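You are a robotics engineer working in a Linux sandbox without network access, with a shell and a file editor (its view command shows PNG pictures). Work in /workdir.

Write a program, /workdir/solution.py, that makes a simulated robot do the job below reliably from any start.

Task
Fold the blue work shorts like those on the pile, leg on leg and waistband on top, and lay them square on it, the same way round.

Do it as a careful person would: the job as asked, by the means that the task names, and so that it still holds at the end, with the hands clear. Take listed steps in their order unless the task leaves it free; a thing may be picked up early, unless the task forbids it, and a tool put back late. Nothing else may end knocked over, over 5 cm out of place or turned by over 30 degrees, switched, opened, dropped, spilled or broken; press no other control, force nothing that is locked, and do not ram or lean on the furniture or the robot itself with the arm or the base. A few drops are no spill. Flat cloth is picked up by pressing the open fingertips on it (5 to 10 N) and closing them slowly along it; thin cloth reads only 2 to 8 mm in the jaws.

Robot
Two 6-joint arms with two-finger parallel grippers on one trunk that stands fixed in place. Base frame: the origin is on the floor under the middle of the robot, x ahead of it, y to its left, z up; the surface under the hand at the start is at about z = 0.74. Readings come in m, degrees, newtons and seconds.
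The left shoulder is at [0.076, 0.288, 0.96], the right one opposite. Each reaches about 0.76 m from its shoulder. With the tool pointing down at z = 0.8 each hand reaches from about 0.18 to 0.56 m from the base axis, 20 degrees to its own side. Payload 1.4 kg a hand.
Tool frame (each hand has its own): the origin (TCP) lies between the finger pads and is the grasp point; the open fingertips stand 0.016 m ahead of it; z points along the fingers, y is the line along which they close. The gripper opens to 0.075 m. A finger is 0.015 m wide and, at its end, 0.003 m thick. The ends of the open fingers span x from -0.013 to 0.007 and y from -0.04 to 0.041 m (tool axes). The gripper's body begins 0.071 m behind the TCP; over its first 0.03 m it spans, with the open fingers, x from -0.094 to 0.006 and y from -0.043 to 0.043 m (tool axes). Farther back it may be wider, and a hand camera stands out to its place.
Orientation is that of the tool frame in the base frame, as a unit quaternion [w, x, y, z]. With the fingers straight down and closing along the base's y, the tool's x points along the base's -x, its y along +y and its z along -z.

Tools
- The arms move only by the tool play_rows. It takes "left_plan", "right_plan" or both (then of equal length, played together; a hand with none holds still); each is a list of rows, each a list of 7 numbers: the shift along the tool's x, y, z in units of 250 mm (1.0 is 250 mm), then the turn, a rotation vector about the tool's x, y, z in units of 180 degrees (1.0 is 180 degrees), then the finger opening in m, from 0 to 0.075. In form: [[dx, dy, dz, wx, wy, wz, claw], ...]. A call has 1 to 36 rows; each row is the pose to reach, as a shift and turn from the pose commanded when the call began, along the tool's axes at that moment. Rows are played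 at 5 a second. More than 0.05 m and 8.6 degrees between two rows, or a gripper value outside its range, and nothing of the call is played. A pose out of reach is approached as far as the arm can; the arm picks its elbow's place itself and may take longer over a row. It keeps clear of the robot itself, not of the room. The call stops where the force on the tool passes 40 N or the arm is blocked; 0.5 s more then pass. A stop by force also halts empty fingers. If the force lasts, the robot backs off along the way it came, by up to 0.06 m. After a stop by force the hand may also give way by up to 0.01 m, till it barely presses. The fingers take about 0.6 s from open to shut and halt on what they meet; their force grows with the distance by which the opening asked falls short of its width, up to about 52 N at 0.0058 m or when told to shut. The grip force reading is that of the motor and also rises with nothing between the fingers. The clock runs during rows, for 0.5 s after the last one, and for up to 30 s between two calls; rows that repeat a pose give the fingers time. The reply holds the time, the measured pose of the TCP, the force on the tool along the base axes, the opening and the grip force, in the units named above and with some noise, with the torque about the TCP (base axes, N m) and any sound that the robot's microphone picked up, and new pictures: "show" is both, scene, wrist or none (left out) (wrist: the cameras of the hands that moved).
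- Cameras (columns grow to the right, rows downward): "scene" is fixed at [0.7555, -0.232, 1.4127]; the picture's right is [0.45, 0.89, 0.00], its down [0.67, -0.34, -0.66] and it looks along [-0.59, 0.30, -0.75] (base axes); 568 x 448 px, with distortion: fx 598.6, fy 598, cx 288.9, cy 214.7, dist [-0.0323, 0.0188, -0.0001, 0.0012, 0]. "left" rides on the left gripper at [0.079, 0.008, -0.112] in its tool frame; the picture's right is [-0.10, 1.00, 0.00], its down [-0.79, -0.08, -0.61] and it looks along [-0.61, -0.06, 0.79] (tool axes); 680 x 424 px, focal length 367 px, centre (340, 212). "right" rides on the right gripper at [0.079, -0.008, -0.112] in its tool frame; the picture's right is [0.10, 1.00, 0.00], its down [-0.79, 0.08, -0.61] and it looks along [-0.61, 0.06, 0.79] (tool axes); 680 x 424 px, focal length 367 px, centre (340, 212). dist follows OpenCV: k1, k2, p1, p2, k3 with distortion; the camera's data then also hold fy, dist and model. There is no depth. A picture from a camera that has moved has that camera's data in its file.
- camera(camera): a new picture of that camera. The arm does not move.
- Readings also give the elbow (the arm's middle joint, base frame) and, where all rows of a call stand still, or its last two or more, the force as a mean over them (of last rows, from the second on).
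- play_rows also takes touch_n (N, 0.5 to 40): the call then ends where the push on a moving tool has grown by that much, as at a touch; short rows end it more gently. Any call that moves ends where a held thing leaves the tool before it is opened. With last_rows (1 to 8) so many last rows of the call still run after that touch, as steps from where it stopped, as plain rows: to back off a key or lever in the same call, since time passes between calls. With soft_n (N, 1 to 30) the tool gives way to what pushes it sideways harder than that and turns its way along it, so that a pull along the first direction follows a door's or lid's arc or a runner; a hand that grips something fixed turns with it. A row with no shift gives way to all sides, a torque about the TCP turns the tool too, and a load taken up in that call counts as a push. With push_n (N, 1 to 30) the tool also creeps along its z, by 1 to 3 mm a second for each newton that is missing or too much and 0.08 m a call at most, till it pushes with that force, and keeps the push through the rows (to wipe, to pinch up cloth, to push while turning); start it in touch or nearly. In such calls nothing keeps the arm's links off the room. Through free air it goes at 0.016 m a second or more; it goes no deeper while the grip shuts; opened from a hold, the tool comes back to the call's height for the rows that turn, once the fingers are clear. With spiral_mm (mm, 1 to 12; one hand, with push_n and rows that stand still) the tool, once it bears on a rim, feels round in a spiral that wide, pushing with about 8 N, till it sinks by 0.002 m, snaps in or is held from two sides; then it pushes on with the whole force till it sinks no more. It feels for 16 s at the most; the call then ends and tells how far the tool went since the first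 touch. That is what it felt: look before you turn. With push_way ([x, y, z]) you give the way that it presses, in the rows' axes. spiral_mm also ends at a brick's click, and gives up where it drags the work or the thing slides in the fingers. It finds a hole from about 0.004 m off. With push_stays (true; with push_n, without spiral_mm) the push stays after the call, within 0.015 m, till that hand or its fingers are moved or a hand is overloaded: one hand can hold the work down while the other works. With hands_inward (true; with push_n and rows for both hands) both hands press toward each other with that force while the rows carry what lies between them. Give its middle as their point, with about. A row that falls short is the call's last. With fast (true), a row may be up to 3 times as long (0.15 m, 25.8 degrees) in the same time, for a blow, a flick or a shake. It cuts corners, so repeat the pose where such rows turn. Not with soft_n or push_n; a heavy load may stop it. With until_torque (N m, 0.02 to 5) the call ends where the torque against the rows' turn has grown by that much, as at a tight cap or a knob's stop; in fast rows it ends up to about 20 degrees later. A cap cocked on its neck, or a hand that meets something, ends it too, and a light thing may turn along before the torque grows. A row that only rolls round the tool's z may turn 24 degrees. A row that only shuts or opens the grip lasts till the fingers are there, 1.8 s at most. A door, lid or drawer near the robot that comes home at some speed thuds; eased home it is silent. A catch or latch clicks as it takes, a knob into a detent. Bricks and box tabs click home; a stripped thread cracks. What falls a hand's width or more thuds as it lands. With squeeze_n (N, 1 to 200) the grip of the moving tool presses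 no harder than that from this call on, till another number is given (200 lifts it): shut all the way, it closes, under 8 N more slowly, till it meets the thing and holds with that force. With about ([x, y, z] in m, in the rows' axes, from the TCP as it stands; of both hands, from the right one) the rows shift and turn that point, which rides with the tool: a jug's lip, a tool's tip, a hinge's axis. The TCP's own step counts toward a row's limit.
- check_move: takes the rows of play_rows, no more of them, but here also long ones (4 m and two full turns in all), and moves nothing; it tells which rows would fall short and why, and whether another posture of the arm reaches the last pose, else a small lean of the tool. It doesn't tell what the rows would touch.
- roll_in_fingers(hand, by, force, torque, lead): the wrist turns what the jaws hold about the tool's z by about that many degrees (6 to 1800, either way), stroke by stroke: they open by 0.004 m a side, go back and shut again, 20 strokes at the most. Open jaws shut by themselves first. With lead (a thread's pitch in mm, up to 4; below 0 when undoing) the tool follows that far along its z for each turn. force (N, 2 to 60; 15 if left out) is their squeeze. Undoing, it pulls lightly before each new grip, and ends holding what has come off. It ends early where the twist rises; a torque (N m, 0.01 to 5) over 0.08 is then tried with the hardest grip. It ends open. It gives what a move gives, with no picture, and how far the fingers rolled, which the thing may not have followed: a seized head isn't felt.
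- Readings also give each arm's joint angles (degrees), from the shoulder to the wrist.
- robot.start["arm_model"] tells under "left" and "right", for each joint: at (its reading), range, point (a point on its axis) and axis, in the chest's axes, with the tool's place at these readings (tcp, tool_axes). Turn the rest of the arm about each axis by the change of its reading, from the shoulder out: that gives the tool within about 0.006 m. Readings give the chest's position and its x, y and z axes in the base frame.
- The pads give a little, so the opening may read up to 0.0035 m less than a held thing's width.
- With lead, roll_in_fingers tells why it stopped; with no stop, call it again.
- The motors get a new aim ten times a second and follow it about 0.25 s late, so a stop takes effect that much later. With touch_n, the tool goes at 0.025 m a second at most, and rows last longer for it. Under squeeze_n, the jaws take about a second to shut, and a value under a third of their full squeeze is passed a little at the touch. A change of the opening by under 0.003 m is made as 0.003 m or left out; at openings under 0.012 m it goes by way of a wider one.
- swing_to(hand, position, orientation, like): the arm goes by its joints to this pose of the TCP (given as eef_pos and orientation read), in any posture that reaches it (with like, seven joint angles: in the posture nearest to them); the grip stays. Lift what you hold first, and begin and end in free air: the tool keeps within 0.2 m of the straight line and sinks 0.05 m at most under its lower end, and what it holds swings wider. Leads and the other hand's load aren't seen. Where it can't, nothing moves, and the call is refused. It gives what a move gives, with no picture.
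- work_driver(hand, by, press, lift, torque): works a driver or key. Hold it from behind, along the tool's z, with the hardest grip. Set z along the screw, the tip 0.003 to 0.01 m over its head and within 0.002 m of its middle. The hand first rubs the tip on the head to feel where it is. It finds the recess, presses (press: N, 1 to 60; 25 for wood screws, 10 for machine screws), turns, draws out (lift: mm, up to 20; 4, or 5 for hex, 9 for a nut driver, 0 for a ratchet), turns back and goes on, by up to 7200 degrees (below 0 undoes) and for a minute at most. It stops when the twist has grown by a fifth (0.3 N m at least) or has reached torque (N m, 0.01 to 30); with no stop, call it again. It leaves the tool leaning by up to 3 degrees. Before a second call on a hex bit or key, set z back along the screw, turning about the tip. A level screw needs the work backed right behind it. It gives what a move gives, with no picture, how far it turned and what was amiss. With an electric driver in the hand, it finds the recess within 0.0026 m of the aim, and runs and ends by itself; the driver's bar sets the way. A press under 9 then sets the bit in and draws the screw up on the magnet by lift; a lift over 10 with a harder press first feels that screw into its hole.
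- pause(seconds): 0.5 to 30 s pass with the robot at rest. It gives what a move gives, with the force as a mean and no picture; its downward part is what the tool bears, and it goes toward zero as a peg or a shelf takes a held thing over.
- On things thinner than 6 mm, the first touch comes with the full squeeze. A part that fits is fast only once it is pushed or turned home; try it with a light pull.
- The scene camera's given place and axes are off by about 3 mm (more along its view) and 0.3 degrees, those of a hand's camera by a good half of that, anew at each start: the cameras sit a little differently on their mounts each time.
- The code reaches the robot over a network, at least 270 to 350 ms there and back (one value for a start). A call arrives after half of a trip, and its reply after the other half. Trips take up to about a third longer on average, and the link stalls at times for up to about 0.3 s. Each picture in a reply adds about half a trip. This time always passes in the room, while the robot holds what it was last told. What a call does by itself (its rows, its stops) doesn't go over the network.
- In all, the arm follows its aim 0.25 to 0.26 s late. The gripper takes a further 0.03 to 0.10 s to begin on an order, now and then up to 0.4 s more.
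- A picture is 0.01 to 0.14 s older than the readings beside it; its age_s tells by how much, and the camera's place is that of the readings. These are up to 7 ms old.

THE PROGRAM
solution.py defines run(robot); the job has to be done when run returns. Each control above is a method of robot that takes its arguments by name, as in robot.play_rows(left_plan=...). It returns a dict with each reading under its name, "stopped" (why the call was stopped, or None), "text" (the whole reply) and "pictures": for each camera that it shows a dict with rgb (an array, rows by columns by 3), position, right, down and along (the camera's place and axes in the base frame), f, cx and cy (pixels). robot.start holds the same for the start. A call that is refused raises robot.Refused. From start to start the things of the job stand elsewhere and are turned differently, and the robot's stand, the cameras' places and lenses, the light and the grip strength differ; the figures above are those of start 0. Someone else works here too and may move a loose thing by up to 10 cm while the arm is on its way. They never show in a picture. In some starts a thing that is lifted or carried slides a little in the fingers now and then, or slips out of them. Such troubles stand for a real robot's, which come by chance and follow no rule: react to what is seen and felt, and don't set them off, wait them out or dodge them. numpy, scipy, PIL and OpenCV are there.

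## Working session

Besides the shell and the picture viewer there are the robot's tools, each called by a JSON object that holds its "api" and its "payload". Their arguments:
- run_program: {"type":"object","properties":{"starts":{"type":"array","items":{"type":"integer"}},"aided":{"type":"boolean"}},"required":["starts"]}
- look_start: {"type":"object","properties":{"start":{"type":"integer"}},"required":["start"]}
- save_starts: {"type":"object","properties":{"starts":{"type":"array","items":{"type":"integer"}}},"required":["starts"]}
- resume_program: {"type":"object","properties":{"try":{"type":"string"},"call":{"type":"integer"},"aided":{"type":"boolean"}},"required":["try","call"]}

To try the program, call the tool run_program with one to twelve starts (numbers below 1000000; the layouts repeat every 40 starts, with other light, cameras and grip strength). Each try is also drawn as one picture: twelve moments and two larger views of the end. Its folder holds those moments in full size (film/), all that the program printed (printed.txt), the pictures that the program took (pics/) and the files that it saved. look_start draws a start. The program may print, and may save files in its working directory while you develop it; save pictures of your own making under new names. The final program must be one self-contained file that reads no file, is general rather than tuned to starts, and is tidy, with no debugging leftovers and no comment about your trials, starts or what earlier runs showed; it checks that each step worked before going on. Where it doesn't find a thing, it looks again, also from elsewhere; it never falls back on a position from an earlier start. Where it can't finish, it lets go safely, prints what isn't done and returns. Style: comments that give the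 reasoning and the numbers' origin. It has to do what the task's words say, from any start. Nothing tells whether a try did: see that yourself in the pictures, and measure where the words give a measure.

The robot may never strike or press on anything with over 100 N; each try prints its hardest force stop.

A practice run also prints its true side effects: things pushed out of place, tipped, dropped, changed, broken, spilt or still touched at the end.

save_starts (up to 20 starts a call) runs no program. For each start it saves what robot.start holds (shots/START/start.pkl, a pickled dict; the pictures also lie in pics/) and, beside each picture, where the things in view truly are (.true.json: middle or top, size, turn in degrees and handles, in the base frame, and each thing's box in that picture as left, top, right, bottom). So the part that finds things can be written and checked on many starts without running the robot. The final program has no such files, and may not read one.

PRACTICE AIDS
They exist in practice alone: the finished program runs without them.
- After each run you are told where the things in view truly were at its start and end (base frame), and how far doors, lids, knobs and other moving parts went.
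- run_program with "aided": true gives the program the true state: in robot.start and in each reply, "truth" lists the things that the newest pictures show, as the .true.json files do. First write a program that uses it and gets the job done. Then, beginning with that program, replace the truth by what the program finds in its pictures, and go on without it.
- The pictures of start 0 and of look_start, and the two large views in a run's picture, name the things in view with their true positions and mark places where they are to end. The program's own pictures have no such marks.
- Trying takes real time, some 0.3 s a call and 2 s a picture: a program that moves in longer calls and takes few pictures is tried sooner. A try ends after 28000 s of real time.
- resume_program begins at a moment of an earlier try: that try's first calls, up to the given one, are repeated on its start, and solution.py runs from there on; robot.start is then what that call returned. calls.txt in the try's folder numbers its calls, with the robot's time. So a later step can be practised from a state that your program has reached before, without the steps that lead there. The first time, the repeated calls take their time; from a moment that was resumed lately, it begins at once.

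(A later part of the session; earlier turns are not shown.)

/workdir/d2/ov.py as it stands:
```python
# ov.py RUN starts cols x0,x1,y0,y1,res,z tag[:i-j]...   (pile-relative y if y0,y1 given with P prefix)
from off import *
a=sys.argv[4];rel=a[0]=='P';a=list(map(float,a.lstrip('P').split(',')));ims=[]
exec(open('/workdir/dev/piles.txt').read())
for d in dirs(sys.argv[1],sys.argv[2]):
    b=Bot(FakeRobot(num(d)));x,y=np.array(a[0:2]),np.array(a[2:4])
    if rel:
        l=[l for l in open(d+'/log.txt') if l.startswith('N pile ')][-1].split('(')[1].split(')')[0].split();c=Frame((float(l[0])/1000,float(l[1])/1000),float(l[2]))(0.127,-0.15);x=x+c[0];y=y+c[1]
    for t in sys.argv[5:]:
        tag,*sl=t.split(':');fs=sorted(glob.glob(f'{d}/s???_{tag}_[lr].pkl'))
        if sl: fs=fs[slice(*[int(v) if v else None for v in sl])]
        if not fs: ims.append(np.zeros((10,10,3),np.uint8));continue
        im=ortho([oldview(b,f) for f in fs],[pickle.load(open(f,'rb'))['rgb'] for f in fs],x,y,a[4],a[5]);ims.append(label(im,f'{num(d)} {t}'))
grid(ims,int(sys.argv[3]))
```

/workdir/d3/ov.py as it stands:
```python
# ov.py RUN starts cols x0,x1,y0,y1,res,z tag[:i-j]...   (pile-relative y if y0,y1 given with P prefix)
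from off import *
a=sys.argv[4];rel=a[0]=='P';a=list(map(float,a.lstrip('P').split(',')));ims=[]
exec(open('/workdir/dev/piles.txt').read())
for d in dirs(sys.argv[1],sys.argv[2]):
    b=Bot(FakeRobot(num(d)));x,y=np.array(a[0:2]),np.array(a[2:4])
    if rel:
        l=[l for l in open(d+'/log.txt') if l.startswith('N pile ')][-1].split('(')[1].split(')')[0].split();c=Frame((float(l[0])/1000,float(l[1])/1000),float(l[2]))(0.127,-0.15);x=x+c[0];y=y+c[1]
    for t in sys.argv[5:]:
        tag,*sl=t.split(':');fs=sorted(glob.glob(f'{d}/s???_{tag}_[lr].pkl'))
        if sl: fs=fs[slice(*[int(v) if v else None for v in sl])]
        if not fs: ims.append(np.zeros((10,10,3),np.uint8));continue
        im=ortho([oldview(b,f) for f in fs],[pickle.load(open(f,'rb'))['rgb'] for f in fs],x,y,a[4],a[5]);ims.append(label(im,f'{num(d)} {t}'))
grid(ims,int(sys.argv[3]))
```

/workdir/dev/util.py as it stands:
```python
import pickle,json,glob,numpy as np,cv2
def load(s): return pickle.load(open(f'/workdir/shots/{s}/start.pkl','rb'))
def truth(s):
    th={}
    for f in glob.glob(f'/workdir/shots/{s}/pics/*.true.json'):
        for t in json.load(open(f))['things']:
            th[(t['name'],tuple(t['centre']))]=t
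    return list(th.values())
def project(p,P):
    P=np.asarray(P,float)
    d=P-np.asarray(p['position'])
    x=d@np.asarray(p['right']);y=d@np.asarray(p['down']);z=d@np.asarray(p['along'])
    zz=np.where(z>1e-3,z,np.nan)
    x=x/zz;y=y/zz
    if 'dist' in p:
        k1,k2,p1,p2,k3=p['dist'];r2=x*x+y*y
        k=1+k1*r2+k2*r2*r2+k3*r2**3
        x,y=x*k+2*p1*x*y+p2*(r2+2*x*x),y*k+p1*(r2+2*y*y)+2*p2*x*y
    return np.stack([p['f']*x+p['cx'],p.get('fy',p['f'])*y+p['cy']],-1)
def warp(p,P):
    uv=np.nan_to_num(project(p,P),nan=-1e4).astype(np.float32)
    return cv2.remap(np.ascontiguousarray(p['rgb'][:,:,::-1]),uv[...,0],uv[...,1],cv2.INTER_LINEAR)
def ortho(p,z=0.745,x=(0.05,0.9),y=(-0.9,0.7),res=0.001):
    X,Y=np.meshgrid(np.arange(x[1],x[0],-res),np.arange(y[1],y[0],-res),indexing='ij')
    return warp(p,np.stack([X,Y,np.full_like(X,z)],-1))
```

```bash
cd /workdir/d3; for s in 0 24 17 21 25 10 22 15 19 23; do grep -E '^N (FLAT|failed)' /workdir/runs/016_start$s/log.txt | cut -c1-70 | tr '\n' ' '; echo; done; grep -E '^N|STOP' /workdir/runs/016_start8/log.txt | cut -c1-170
```

```text
N FLAT.slide_to_left_hand (202 167 4.6) 0.58 0.11 HR(450 -324 3) HL(46 N failed the pictures do not show the flat shorts 
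N FLAT.slide_to_left_hand (196 160 5.3) 0.6 0.11 HR(456 -325 4) HL(481 N failed the pictures do not show the flat shorts 
N FLAT.slide_to_left_hand (191 167 4.5) 0.61 0.3 HR(464 -323 4) HL(485 N failed the pictures do not show the flat shorts 
N FLAT.slide_to_left_hand (200 163 6.1) 0.48 0.16 HR(428 -326 3) HL(45 N failed the pictures do not show the flat shorts 
N FLAT.slide_to_left_hand (198 179 3.0) 0.59 0.17 HR(453 -324 4) HL(45 N failed the pictures do not show the flat shorts 
N FLAT.slide_to_left_hand (199 170 5.3) 0.59 0.17 HR(447 -318 4) HL(44 N failed the pictures do not show the flat shorts 
N FLAT.slide_to_left_hand (192 161 6.3) 0.56 0.24 HR(466 -321 4) HL(49 N failed the pictures do not show the flat shorts 
N FLAT.slide_to_left_hand (198 174 3.1) 0.6 0.17 HR(456 -320 4) HL(452 N failed the pictures do not show the flat shorts 
N FLAT.slide_to_left_hand (198 151 8.2) 0.53 0.18 HR(421 -340 4) HL(48 N failed the pictures do not show the flat shorts 
N FLAT.slide_to_left_hand (198 172 3.9) 0.6 0.32 HR(454 -327 5) HL(459 N failed the pictures do not show the flat shorts 
N variant a
N FLAT.slide_to_left_hand (196 173 3.6) 0.6 0.09 HR(460 -323 4) HL(476 307 2) WL(4 195 5) WR(5 -199 10) N(4 -4 2) top 17
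N conflict pinch WAIST 0.0
N gap 6.5
N HEM_CORNER.fold_leg (375 -144 57.7) 0.91 0.0 HR(179 -242 4) HL(477 313 2) WL(20 213 27) WR(4 201 8) N(155 321 7) top 27
N LEGS.fold_leg (182 179 2.3) 1.0 0.04 HR(481 -320 4) HL(193 240 2) WL(16 -193 27) WR(17 -213 8) N(4 -21 7) top 27
N conflict pinch HEM_CORNER 0.0
STOP fold_leg/pinch a move was stopped: stopped in row 6 (left hand): the held thing left the tool; the commanded pose is now the measured one []
N gap 3.4
N HALF.fold_leg (198 170 2.0) 0.95 0.0 HR(480 -320 3) HL(472 -274 31) WL(12 -186 29) WR(6 -203 9) N(3 -9 7) top 31
N HALF.fold_band (244 175 -0.6) 0.9 0.0 HR(481 -317 3) HL(477 -304 21) WL(13 -191 27) WR(9 -205 9) N(3 -12 8) top 27
N conflict pinch BAND 0.0
N gap 8.0
N LEGS.fold_band (83 196 0.4) 1.0 0.0 HR(478 -317 4) HL(473 -300 24) WL(127 -187 188) WR(127 -190 156) N(101 -71 165) top 215
N rolled (369 193 0.4) HR(192 -312 4) HL(187 -296 23) WL(156 -171 50) WR(133 -177 29) N(111 -37 46) top 64
N ploughed (369 193 0.4) HR(192 -313 3) HL(188 -297 23) WL(255 -173 9) WR(238 -183 39) N(250 -5 26) top 46
N BODY.unroll_band (361 189 0.1) 0.89 0.0 HR(201 -309 3) HL(197 -293 23) WL(264 -168 9) WR(247 -178 39) N(258 0 26) top 46
N PILE.line_up (277 -345 9.9) 0.84 0.26 HR(321 174 3) HL(319 190 23) WL(406 302 9) WR(387 295 39) N(429 468 26) top 46
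N PACKET.line_up (470 -6 14.6) 0.96 0.01 HR(198 -312 3) HL(194 -298 22) WL(261 -168 8) WR(245 -181 37) N(256 -2 25) top 44
N conflict line_up PILE 0.0
N start [253. 301.] 3.7 (-2 -277 8) (198 -312 3) (257 3 16) (2 4 22)
N conflict pinch BODY 0.0
N gap 6.8
N truepile [5.8 6.7 2.1] [-10.5  11.9  -0.9]
N end (279 -349 10.9) HR(192 -198 33) HL(194 -287 40) WL(257 -165 40) WR(235 -192 58) N(245 -10 60) top 67
N c1 (3 -277 50) (194 -287 40) (248 1 45) (-12 -1 52)
```

```bash
cd /workdir/d3; for d in /workdir/runs/01[456]_*; do grep -H '^N end' $d/log.txt | sed 's#/workdir/runs/##; s#/log.txt:N end##' | cut -c1-130; done; grep -E '^N|STOP' /workdir/runs/016_start18/log.txt | cut -c1-170 | tail -14; python3 ov.py 016 8,18 4 -0,0,0,0,1,0 2>/dev/null; python3 - <<'E'
import cv2,numpy as np,glob
ims=[]
for s in (8,18):
    fs=sorted(glob.glob(f'/workdir/runs/016_start{s}/film/*'));print([f.split('/')[-1] for f in fs])
E
```

```text
014_start0 (342 -383 -13.2) HR(226 -261 35) HL(223 -265 51) WL(287 -141 35) WR(275 -144 54) N(268 34 50) top 64
014_start1 (272 -258 -13.2) HR(255 -266 21) HL(254 -252 49) WL(300 -133 34) WR(198 -140 81) N(208 -108 73) top 102
014_start11 (193 -345 0.2) HR(247 -267 25) HL(232 -261 50) WL(283 -143 42) WR(182 -134 82) N(188 -114 74) top 97
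014_start13 (268 -354 0.3) HR(202 -290 34) HL(198 -291 51) WL(274 -162 34) WR(170 -140 90) N(183 -111 80) top 96
014_start14 (277 -301 14.9) HR(254 -252 32) HL(230 -252 52) WL(285 -123 35) WR(264 -144 47) N(248 37 53) top 67
014_start2 (260 -359 -5.2) HR(222 -282 30) HL(219 -278 50) WL(270 -153 34) WR(185 -135 61) N(191 -119 78) top 93
014_start3 (240 -477 7.2) HR(266 -238 31) HL(266 -230 53) WL(300 -94 33) WR(198 -89 98) N(180 39 25) top 105
014_start4 (248 -352 -3.9) HR(234 -266 33) HL(216 -276 49) WL(275 -151 38) WR(157 -151 78) N(180 -104 65) top 89
014_start5 (216 -450 15.4) HR(231 -277 29) HL(227 -272 53) WL(305 -130 16) WR(277 -178 36) N(288 6 42) top 61
014_start6 (271 -353 -5.9) HR(458 15 2) HL(457 42 26) WL(527 158 2) WR(448 167 42) N(444 196 38) top 70
014_start7 (279 -353 -0.3) HR(240 -247 34) HL(236 -256 47) WL(276 -116 34) WR(186 -118 66) N(192 -91 75) top 98
014_start9 (273 -359 -1.4) HR(205 -283 34) HL(202 -286 41) WL(267 -153 38) WR(251 -170 48) N(251 11 63) top 63
015_start1 (274 -261 -12.9) HR(217 -310 24) HL(217 -295 49) WL(287 -183 32) WR(268 -204 40) N(283 -22 60) top 62
015_start11 (193 -343 -0.4) HR(222 -299 31) HL(206 -297 51) WL(282 -165 40) WR(261 -192 43) N(270 -14 60) top 65
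015_start13 (270 -352 0.3) HR(197 -311 35) HL(184 -299 62) WL(263 -193 35) WR(252 -208 47) N(269 -22 59) top 64
015_start14 (281 -304 15.1) HR(257 -275 1) HL(254 -268 41) WL(307 -149 19) WR(252 -222 49) N(279 -42 59) top 63
015_start2 (264 -360 -5.5) HR(173 -323 28) HL(168 -324 47) WL(254 -214 33) WR(239 -220 51) N(267 -39 58) top 62
015_start3 (241 -478 7.4) HR(219 -300 32) HL(194 -310 42) WL(286 -173 32) WR(261 -206 39) N(275 -23 61) top 69
015_start4 (252 -352 -4.2) HR(200 -307 36) HL(181 -314 49) WL(269 -193 36) WR(248 -211 41) N(269 -26 61) top 66
015_start5 (218 -453 16.0) HR(199 -318 32) HL(195 -308 54) WL(164 -190 78) WR(135 -214 61) N(123 -33 59) top 78
015_start6 (273 -354 -5.4) HR(184 -325 28) HL(182 -315 51) WL(276 -201 33) WR(254 -223 39) N(280 -43 60) top 63
015_start7 (282 -355 -0.3) HR(199 -306 36) HL(178 -311 48) WL(264 -186 34) WR(242 -206 44) N(255 -17 59) top 66
015_start9 (276 -358 -1.2) HR(196 -315 30) HL(192 -317 48) WL(171 -183 85) WR(136 -201 61) N(122 -29 67) top 85
016_start18 (234 -422 12.6) HR(200 -206 33) HL(200 -293 44) WL(280 -169 34) WR(259 -192 43) N(262 -7 61) top 61
016_start8 (279 -349 10.9) HR(192 -198 33) HL(194 -287 40) WL(257 -165 40) WR(235 -192 58) N(245 -10 60) top 67
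N gap 8.1
N LEGS.fold_band (58 186 4.6) 1.0 0.0 HR(480 -314 2) HL(469 -302 26) WL(143 -184 205) WR(145 -189 161) N(132 -48 166) top 224
N rolled (343 204 4.6) HR(194 -309 2) HL(184 -298 26) WL(164 -169 57) WR(143 -182 29) N(119 -14 36) top 57
N ploughed (343 204 4.6) HR(195 -310 2) HL(184 -298 26) WL(275 -172 3) WR(265 -182 24) N(267 3 25) top 33
N BODY.unroll_band (345 203 4.1) 1.0 0.0 HR(196 -308 2) HL(185 -296 26) WL(274 -169 3) WR(265 -179 24) N(265 6 25) top 33
N PILE.line_up (232 -418 11.6) 0.89 0.01 HR(390 254 2) HL(381 267 26) WL(486 382 3) WR(475 373 24) N(500 556 25) top 33
N PACKET.line_up (423 -67 14.1) 0.95 0.02 HR(197 -307 2) HL(186 -297 25) WL(274 -167 2) WR(264 -178 23) N(261 7 23) top 32
N conflict line_up PILE 0.0
N start [262. 304.] 1.5 (-0 -274 13) (197 -307 2) (263 10 14) (1 7 9)
N conflict pinch BODY 0.02
N gap 7.0
N truepile [ 9.7 -2.8  1.4] [-7.2  4.  -1.6]
N end (234 -422 12.6) HR(200 -206 33) HL(200 -293 44) WL(280 -169 34) WR(259 -192 43) N(262 -7 61) top 61
N c1 (11 -281 48) (200 -293 44) (266 2 44) (1 -1 38)
['00_0s.png', '01_12s.png', '02_31s.png', '03_43s.png', '04_65s.png', '05_80s.png', '06_99s.png', '07_110s.png', '08_135s.png', '09_156s.png', '10_186s.png', '11_199s.png']
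['00_0s.png', '01_13s.png', '02_32s.png', '03_44s.png', '04_69s.png', '05_84s.png', '06_103s.png', '07_115s.png', '08_138s.png', '09_160s.png', '10_191s.png', '11_204s.png']
```

```bash
cd /workdir/d3; grep -A14 'N start' /workdir/runs/016_start8/log.txt | cut -c1-150; grep -A22 'N start' /workdir/runs/015_start11/log.txt | cut -c1-150;  python3 - <<'E'
import cv2,numpy as np,glob
ims=[]
for s in (8,18):
    fs=sorted(glob.glob(f'/workdir/runs/016_start{s}/film/*'))
    ims.append(np.hstack([cv2.imread(f) for f in fs[-2:]]))
im=np.vstack(ims);print(im.shape);cv2.imwrite('/workdir/pics/m.jpg',im)
E
```

```text
N start [253. 301.] 3.7 (-2 -277 8) (198 -312 3) (257 3 16) (2 4 22)
[174.1|567] pull_onto_pile/pinch |r [ 561 -244 807] e[ 4 3 -1] F[0 0 1] g60.8 q[ 0 50 69 50 86 77]
     T HR(741 -258 743) HL(733 -245 762) WL(765 -103 748) WR(753 -119 777) N(718 57 765) top 44
N conflict pinch BODY 0.0
[176.8|576] pull_onto_pile/pinch |r [ 556 -246 742] e[-1 1 -6] F[-1 0 9] g60.8 q[ 0 56 74 41 87 77]
     T HR(741 -258 744) HL(733 -245 763) WL(764 -104 748) WR(753 -120 777) N(718 56 765) top 44
[179.5|599] pull_onto_pile/pinch |r [ 552 -247 743] e[24 7 1] F[3 1 8] g6.8 q[-1 51 85 30 85 77]
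     T HR(726 -270 743) HL(719 -256 763) WL(758 -118 749) WR(741 -147 771) N(721 35 768) top 41
[181.4|610] pull_onto_pile/pinch |r [ 530 -249 765] e[ 2 5 -7] F[ 1 1 -2] g6.8 q[-1 47 85 37 86 77]
     T HR(695 -292 744) HL(688 -278 762) WL(743 -144 749) WR(723 -171 771) N(720 13 768) top 60
N gap 6.8
[185.6|639] pull_onto_pile/carry |r [ 358 -602 793] e[ 5 13 3] F[2 2 0] g6.8 q[-54 44 84 46 74 24]
     T HR(505 -507 773) HL(524 -594 781) WL(563 -463 780) WR(545 -494 799) N(522 -312 799) top 84
[188.1|651] pull_onto_pile |r [ 310 -618 866] e[ 1 5 -4] F[1 0 0] g34.6 q[-61 35 82 58 74 18]
     T HR(505 -507 773) HL(524 -594 780) WL(563 -463 780) WR(546 -493 798) N(522 -313 800) top 67
N start [294. 305.] 0.2
[170.1|1178] transfer/pinch |r [ 507 -291 806] e[ 1 4 -1] F[ 4 -1 0] g51.0 q[-4 37 93 40 91 85]
     T HR(687 -347 742) HL(680 -329 760) WL(758 -191 749) WR(740 -213 759) N(741 -34 766) top 38
[172.5|1192] transfer/pinch |r [ 501 -295 741] e[-5 0 -6] F[1 0 8] g51.0 q[-4 45 96 31 91 85]
     T HR(687 -347 742) HL(679 -329 760) WL(757 -192 749) WR(739 -215 759) N(741 -35 766) top 38
[175.1|1223] transfer/pinch |r [ 502 -293 743] e[21 2 1] F[4 0 7] g9.0 q[ -4 41 104 21 90 86]
     T HR(672 -354 743) HL(666 -335 760) WL(749 -204 750) WR(729 -228 758) N(741 -48 767) top 37
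[176.9|1262] transfer/pinch |r [ 483 -290 769] e[ 1 5 -3] F[ 1 0 -3] g8.4 q[ -4 37 104 30 90 86]
     T HR(641 -367 742) HL(636 -349 760) WL(731 -225 750) WR(709 -247 758) N(737 -69 768) top 56
N gap 8.4
N lam 10 [  -6. -250.   29.] (153 -327 2) (252 -21 11) (-3 13 9) (-11 -271 17)
N taken (489 -40 -0.1) HR(153 -327 2) HL(148 -309 20) WL(243 -184 10) WR(221 -207 18) N(248 -28 28) top 56
[180.3|1329] transfer |r [ 297 -532 816] e[4 8 1] F[-1 5 0] g8.4 q[-55 21 116 34 78 33]
     T HR(474 -572 756) HL(465 -570 786) WL(530 -442 747) WR(515 -466 761) N(531 -287 762) top 101
[184.2|1402] transfer/watch |l [ 360 -101 1006] e[0 0 2] F[-2 2 -2] g0.0 q[ 53 38 45 70 85 -21]
     T HR(473 -571 754) HL(464 -570 786) WL(530 -442 747) WR(515 -466 761) N(531 -287 762) top 101
N w2 [78. 57.] -1.5 0.82 (281 -226 14) (338 65 14) (87 70 21) (103 -200 90)
[186.0|1437] transfer |r [ 223 -608 791] e[ 7 10 1] F[1 5 0] g8.4 q[-71 32 106 38 76 16]
     T HR(414 -642 772) HL(397 -640 794) WL(474 -510 780) WR(452 -537 784) N(463 -358 800) top 74
N w3 (32 -276 63) (223 -298 32) (274 -0 47) (15 4 40)
[188.4|1472] transfer |r [ 174 -616 867] e[ 2 2 -3] F[-1 2 -2] g35.4 q[-78 23 100 54 77 9]
     T HR(413 -643 771) HL(397 -641 791) WL(474 -510 780) WR(453 -537 783) N(463 -359 800) top 65
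[192.1|1476] final |l [301 357 950] e[ 1 -3 0] F[ 1 -1 1] g0.0 q[ -6 -4 111 72 87 -76]
(800, 1280, 3)
```

View /workdir/pics/m.jpg

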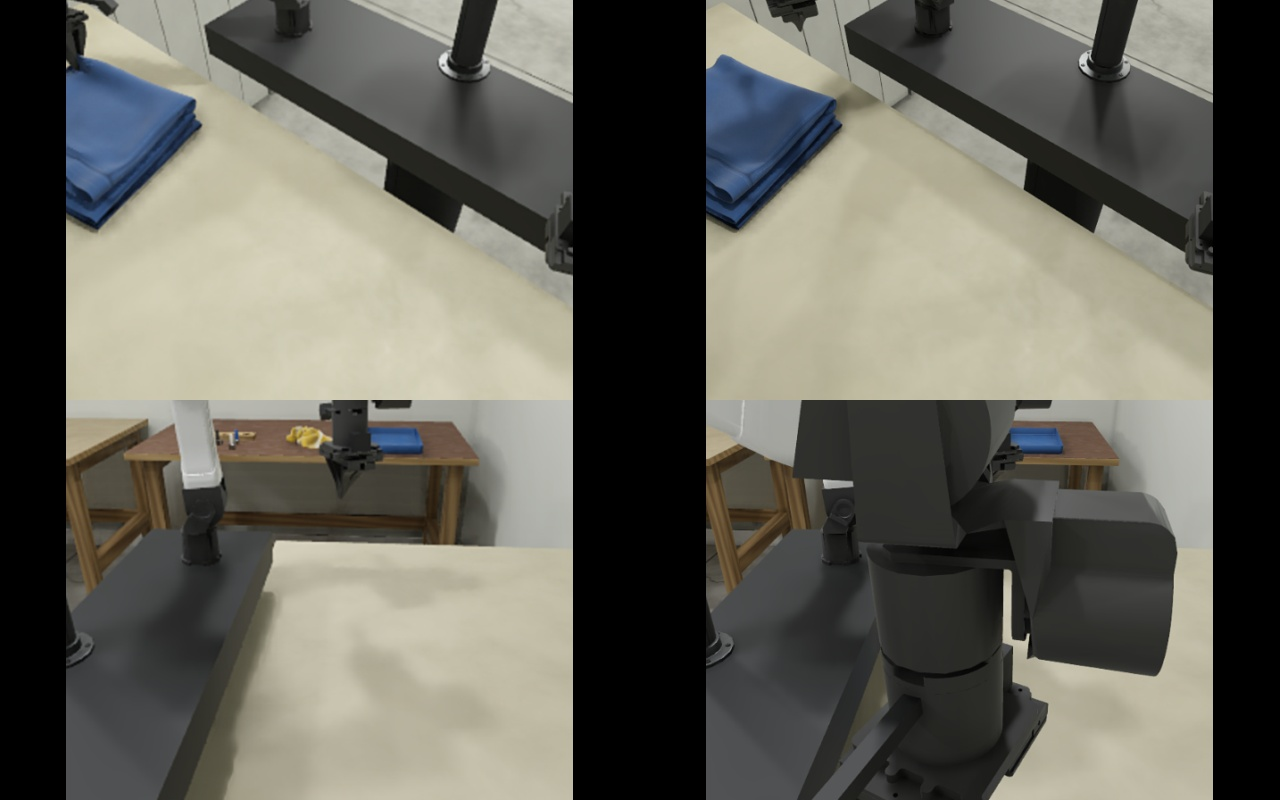

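```bash
cd /workdir; ls dev | tr '\n' ' '; echo; ls runs | cut -d_ -f1 | uniq -c | tr '\n' ';'; echo; for r in 008 009 010 011 012 013; do d=$(ls -d runs/${r}_* | head -1); echo "== $d"; grep -n -E '^def ' $d/solution.py | awk -F'def ' '{print $2}' | cut -d'(' -f1 | tail -12 | tr '\n' ' '; echo; done
```

```text
a1.py a2.py a3.py a4.py a5.py a6.py consts.txt crop.py e1.py e2.py e3.py e4.py e5.py e6.py e7.py e8.py e9.py h1.py h2.py hv.py kin.py lg.sh lib0.py lib1.py lib2.py mk.sh mont.py outline.npy outline2.npy ov.py pattern.txt piles.txt q1.py q2.py q3.py util.py views.pkl vis.py 
      1 002;      1 004;      4 005;      5 006;     10 007;      8 008;      9 009;      8 010;      8 011;      8 012;     10 013;     12 014;     12 015;     12 016;
== runs/008_start0
frame survey which Gat slide fold_corner fold_centre look grip_ori band_grip hang_fold run 
== runs/009_start0
which Gat azim slide fold_corner fold_hem look scoop band pile zfold run 
== runs/010_start0
which Gat azim Uv slide fold_corner fold_hem look hem4 band4 mid4 run 
== runs/011_start0
fold_hem look state push bandframe fold2 packet pile drag_side drag_corner final run 
== runs/012_start0
drag_corner final look look1 packet track fold2 drag_side drag_corner hang final run 
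== runs/013_start0
move view which see_pile see_on_pile slide_packet see_packet take drop transfer final run 
```

```bash
cd /workdir; sed -n '/^def drag_side/,/^def drag_corner/p;/^def hang(/,/^def final/p' runs/012_start0/solution.py | tail -32 | cut -c1-330; sed -n '/^def run/,$p' runs/012_start0/solution.py | cut -c1-250; for d in runs/01[12]_*; do echo -n "$d "; grep -i -E 'variant|^N (final|end)|^ *final|FINAL' $d/log.txt | tail -2 | cut -c1-170 | tr '\n' ' '; echo; done
```

```text
def drag_side(b,ang,op=0.075,force=16,lift=0.1,ug=0.09):
    K=packet(b,ang);P,ap=pile(b);arm=b.arm['right'];v=Uv(ang+90)
    p=K(ug,-0.012+op/2);R=arm.reach(p+A(0,0,0.03),ori(ang),ang)
    b.go('over3',must=True,right=(on(p,R,op,0.08),R,op))
    b.pinch(force=force,n=8,thick=0.008,lift=0.03,right=(p,R,op,v*op/2))
    ue=-0.127+ug;ve=-0.112-0.012+op;s=b.goal['right'][0]
    L=[(P(ue,0.27,lift*0.8),ap),(P(ue,0.17,lift+0.01),ap),(P(ue,0.1,lift),ap)]
    b.go('drag1',step=0.03,must=True,show='both',right=[(p,arm.reach(p,ori(a))) for p,a in L])
    L=[(P(ue,0.05,0.07),ap),(P(ue,ve,0.05),ap)]
    b.go('drag2',step=0.03,must=True,show='both',right=[(p,arm.reach(p,ori(a))) for p,a in L])
    b.go('rel3',step=0.02,right=[(P(ue,ve-0.01,0.05),None,0.035),(),(P(ue,ve-op,0.05),),(P(ue,ve-op,0.12),)])
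def drag_corner(b,ang,op=0.06,force=12,head=54,lift=0.075):
def drag_side(b,K,ang,size,v0,op=0.055,force=14,lift=0.11,ug=0.11,inner=0.045):
    P,ap=pile(b);v=Uv(ang+90);T=lambda L:track(b,'right',L)
    p=K(ug,0.012+inner-op/2);R=b.arm['right'].reach(p+A(0,0,0.03),ori(ang),ang);R=lean(8,ang+90)@R
    b.go('over3',must=True,right=(on(p,R,op,0.08),R,op),show='wrist')
    b.pinch(force=force,n=8,thick=0.002,lift=0.03,right=(p,R,op,v*op/2))
    ue=-0.127+ug;ve=-0.135+0.012+inner;R=ori(ap)
    b.go('drag1',step=0.03,must=True,show='both',right=T([(P(ue,0.27,lift*0.8),R),(P(ue,0.17,lift+0.01),R),(P(ue,0.1,lift),R)]))
    b.go('drag2',step=0.03,must=True,show='both',right=T([(P(ue,0.05,0.07),R),(P(ue,ve,0.05),R)]))
    b.go('rel3',step=0.02,right=T([(P(ue,ve-0.01,0.05),R,0.035),(P(ue,ve-0.011,0.05),R),(P(ue,ve-op,0.05),R),(P(ue,ve-op,0.12),R)]))
def drag_corner(b,K,ang,size,v0,op=0.06,force=12,head=54,lift=0.075,diag=0,ins=0.025):
def hang(b,K,ang,size,v0,op=0.065,force=14,vg=0.16):
    P,ap=pile(b);u=Uv(ang);T=lambda L:track(b,'right',L)
    p=K(0.003+op/2,vg);R=b.arm['right'].reach(p+A(0,0,0.03),ori(ang+90),ang+90)
    b.go('over3',must=True,right=(on(p,R,op,0.08),R,op),left=PARK['left'],show='wrist')
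    b.pinch(force=force,n=8,thick=0.012,lift=0.03,right=(p,R,op,u*op/2))
    v=-0.138+vg;z=0.032;R=ori(ap+70)
    b.go('drag1',step=0.035,must=True,show='both',hold=3,right=T([(K(0.12,vg,0.15),ori(ang+85)),(K(0.16,vg-0.05,0.27),ori(ang+80)),(P(0.13,v+0.15,z+0.255),R),(P(0.13,v,z+0.25),R)]))
    b.go('drag2',step=0.025,must=True,show='both',right=T([(P(0.11,v,z+0.2),R),(P(0.05,v,z+0.15),R),(P(-0.09,v,z+0.03),ori(ap+55))]))
    R=ori(ap+50);b.go('rel3',step=0.02,right=T([(P(-0.1,v,z+0.025),R,0.035),(P(-0.101,v,z+0.025),R),(P(-0.135,v,z+0.035),R),(P(-0.135,v,z+0.11),R)]))
def final(b):
def run(robot):
    k=which(robot);b=Bot(robot);G,ang=survey(b);b.pile=PILES[k]
    H,F,T,K={0:(dict(op=0.055),dict(),drag_side,dict()),3:(dict(op=0.05),dict(back=0.27),drag_corner,dict()),5:(dict(op=0.06),dict(),drag_corner,dict(diag=50)),
      6:(dict(op=0.05,force=8),dict(more=0.06),hang,dict()),7:(dict(op=0.04),dict(back=0.27,more=0.06),hang,dict(op=0.055)),11:(dict(op=0.055,force=8),dict(v=-0.135,side=0.08),drag_corner,dict(diag=50,lift=0.06,op=0.05)),
      13:(dict(op=0.05,force=16),dict(v=-0.11,side=0.17,op=0.075),drag_corner,dict(lift=0.06,op=0.05)),2:(dict(op=0.055,du=0.035),dict(back=0.32),drag_side,dict(inner=0.035,op=0.05,lift=0.09))}[k]
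    try:
        slide(b,G,ang,(0.19,0.185),ang-3,[(0.22,0.2),(0.23,-0.13)],(9,8));state(b,'slid',Gat((0.185,0.175),ang));G,ang=frame(b.last['truth'])
        fold_corner(b,G,ang,back=0.012);state(b,'W',G);fold_hem(b,G,ang,taut=0.52,**H);state(b,'H',G)
        look(b,'half',G(0.26,-0.14));G,ang=bandframe(b)
        push(b,'left',G(0.3,-0.14),G(0.3,-0.14)+Uv(ang)*max(0.01,0.255-G(0,-0.1)[0]));state(b,'pushed',G);G,ang=bandframe(b)
        c=fold2(b,G,ang,**F);V=look(b,'packet',c);state(b,'packet',G)
        T(b,*packet(b,V,c,ang),**K);final(b)
    except Stop as e: log('stopped',e)
runs/011_start0 
runs/011_start11 
runs/011_start13 
runs/011_start2 
runs/011_start3 
runs/011_start5 
runs/011_start6 
runs/011_start7 
runs/012_start0 
runs/012_start11 
runs/012_start13 
runs/012_start2 
runs/012_start3 
runs/012_start5 
runs/012_start6 
runs/012_start7 
```

```bash
cd /workdir; for d in runs/01[12]_*; do if grep -q -E 'drag1' $d/log.txt; then echo "== $d $(grep -o -E "$(basename $d | sed 's/.*start//'):\(dict[^)]*\),dict[^)]*\),[a-z_]+" $d/solution.py | tail -1 | sed 's/.*,//')"; grep -A3 -E 'rel3' $d/log.txt | cut -c1-200 | sed -n '2,2p'; tail -2 $d/log.txt | cut -c1-220; fi; done
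```

```text
== runs/011_start0 
     T HR(508 -404 768) HL(504 -528 774) WL(551 -518 774) WR(568 -578 794) N(575 -397 776) top 0.818 open 0.26
     T HR(508 -404 768) HL(504 -528 774) WL(551 -518 774) WR(568 -578 794) N(575 -397 776) top 0.818 open 0.26
S end HR(30 170 28) HL(50 47 34) WL(94 66 34) WR(122 11 54) N(95 190 36) top 0.818 mid [0.435, -0.488, 0.787]
== runs/011_start13 
     T HR(507 -355 773) HL(466 -377 773) WL(520 -400 790) WR(401 -562 787) N(517 -424 795) top 0.828 open 0.26
     T HR(507 -355 773) HL(466 -377 773) WL(520 -400 790) WR(401 -562 787) N(517 -424 795) top 0.828 open 0.26
S end HR(110 149 33) HL(68 128 33) WL(122 104 50) WR(0 -56 47) N(118 80 55) top 0.828 mid [0.403, -0.44, 0.788]
== runs/011_start3 
     T HR(827 -188 744) HL(774 -261 767) WL(776 -119 788) WR(568 -251 767) N(651 -80 768) top 0.796 open 0.29
stopped drag1
== runs/011_start5 
     T HR(597 -427 745) HL(582 -408 775) WL(645 -357 741) WR(630 -367 765) N(632 -186 768) top 0.849 open 0.26
stopped drag1
== runs/012_start0 drag_side
     T HR(499 -658 774) HL(490 -673 785) WL(603 -433 741) WR(614 -424 774) N(558 -263 761) top 0.806 open 0.31
     T HR(499 -658 774) HL(490 -673 785) WL(603 -433 741) WR(614 -424 774) N(558 -263 761) top 0.806 open 0.31
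S end HR(70 -81 34) HL(64 -98 45) WL(129 160 1) WR(138 170 34) N(52 318 21) top 0.806 mid [0.453, -0.448, 0.773]
== runs/012_start11 drag_corner
     T HR(458 -546 774) HL(443 -571 785) WL(471 -457 776) WR(456 -478 797) N(441 -298 777) top 0.809 open 0.28
     T HR(458 -546 774) HL(443 -571 785) WL(471 -457 776) WR(456 -478 797) N(441 -298 777) top 0.809 open 0.28
S end HR(124 -54 34) HL(109 -79 45) WL(139 35 36) WR(123 14 57) N(111 194 37) top 0.809 mid [0.325, -0.43, 0.781]
== runs/012_start13 drag_corner
     T HR(500 -608 778) HL(483 -638 784) WL(561 -540 768) WR(540 -558 785) N(567 -379 795) top 0.809 open 0.3
     T HR(500 -608 778) HL(483 -638 784) WL(561 -540 768) WR(540 -558 785) N(567 -379 795) top 0.809 open 0.3
S end HR(98 -104 38) HL(81 -133 44) WL(160 -37 28) WR(139 -54 45) N(169 124 55) top 0.809 mid [0.409, -0.478, 0.782]
== runs/012_start2 drag_side
     T HR(374 -521 773) HL(448 -615 787) WL(511 -369 742) WR(519 -371 790) N(437 -224 765) top 0.809 open 0.31
     T HR(374 -521 773) HL(448 -615 787) WL(511 -369 742) WR(519 -371 790) N(437 -224 765) top 0.809 open 0.31
S end HR(-2 2 33) HL(78 -87 47) WL(124 163 2) WR(132 162 50) N(40 303 25) top 0.809 mid [0.365, -0.418, 0.775]
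== runs/012_start3 drag_corner
     T HR(533 -703 762) HL(507 -727 787) WL(573 -592 760) WR(554 -625 778) N(546 -445 792) top 0.805 open 0.3
     T HR(533 -703 762) HL(507 -727 787) WL(573 -592 760) WR(554 -625 778) N(546 -445 792) top 0.805 open 0.3
S end HR(119 -109 22) HL(90 -129 47) WL(176 -6 20) WR(152 -35 38) N(173 144 52) top 0.805 mid [0.414, -0.575, 0.782]
== runs/012_start5 drag_corner
     T HR(502 -613 774) HL(498 -625 794) WL(522 -502 774) WR(512 -513 798) N(448 -349 769) top 0.806 open 0.29
     T HR(502 -613 774) HL(498 -625 794) WL(522 -502 774) WR(512 -513 798) N(448 -349 769) top 0.806 open 0.29
S end HR(105 -71 34) HL(98 -81 54) WL(153 31 34) WR(141 23 58) N(121 198 29) top 0.806 mid [0.361, -0.516, 0.781]
```

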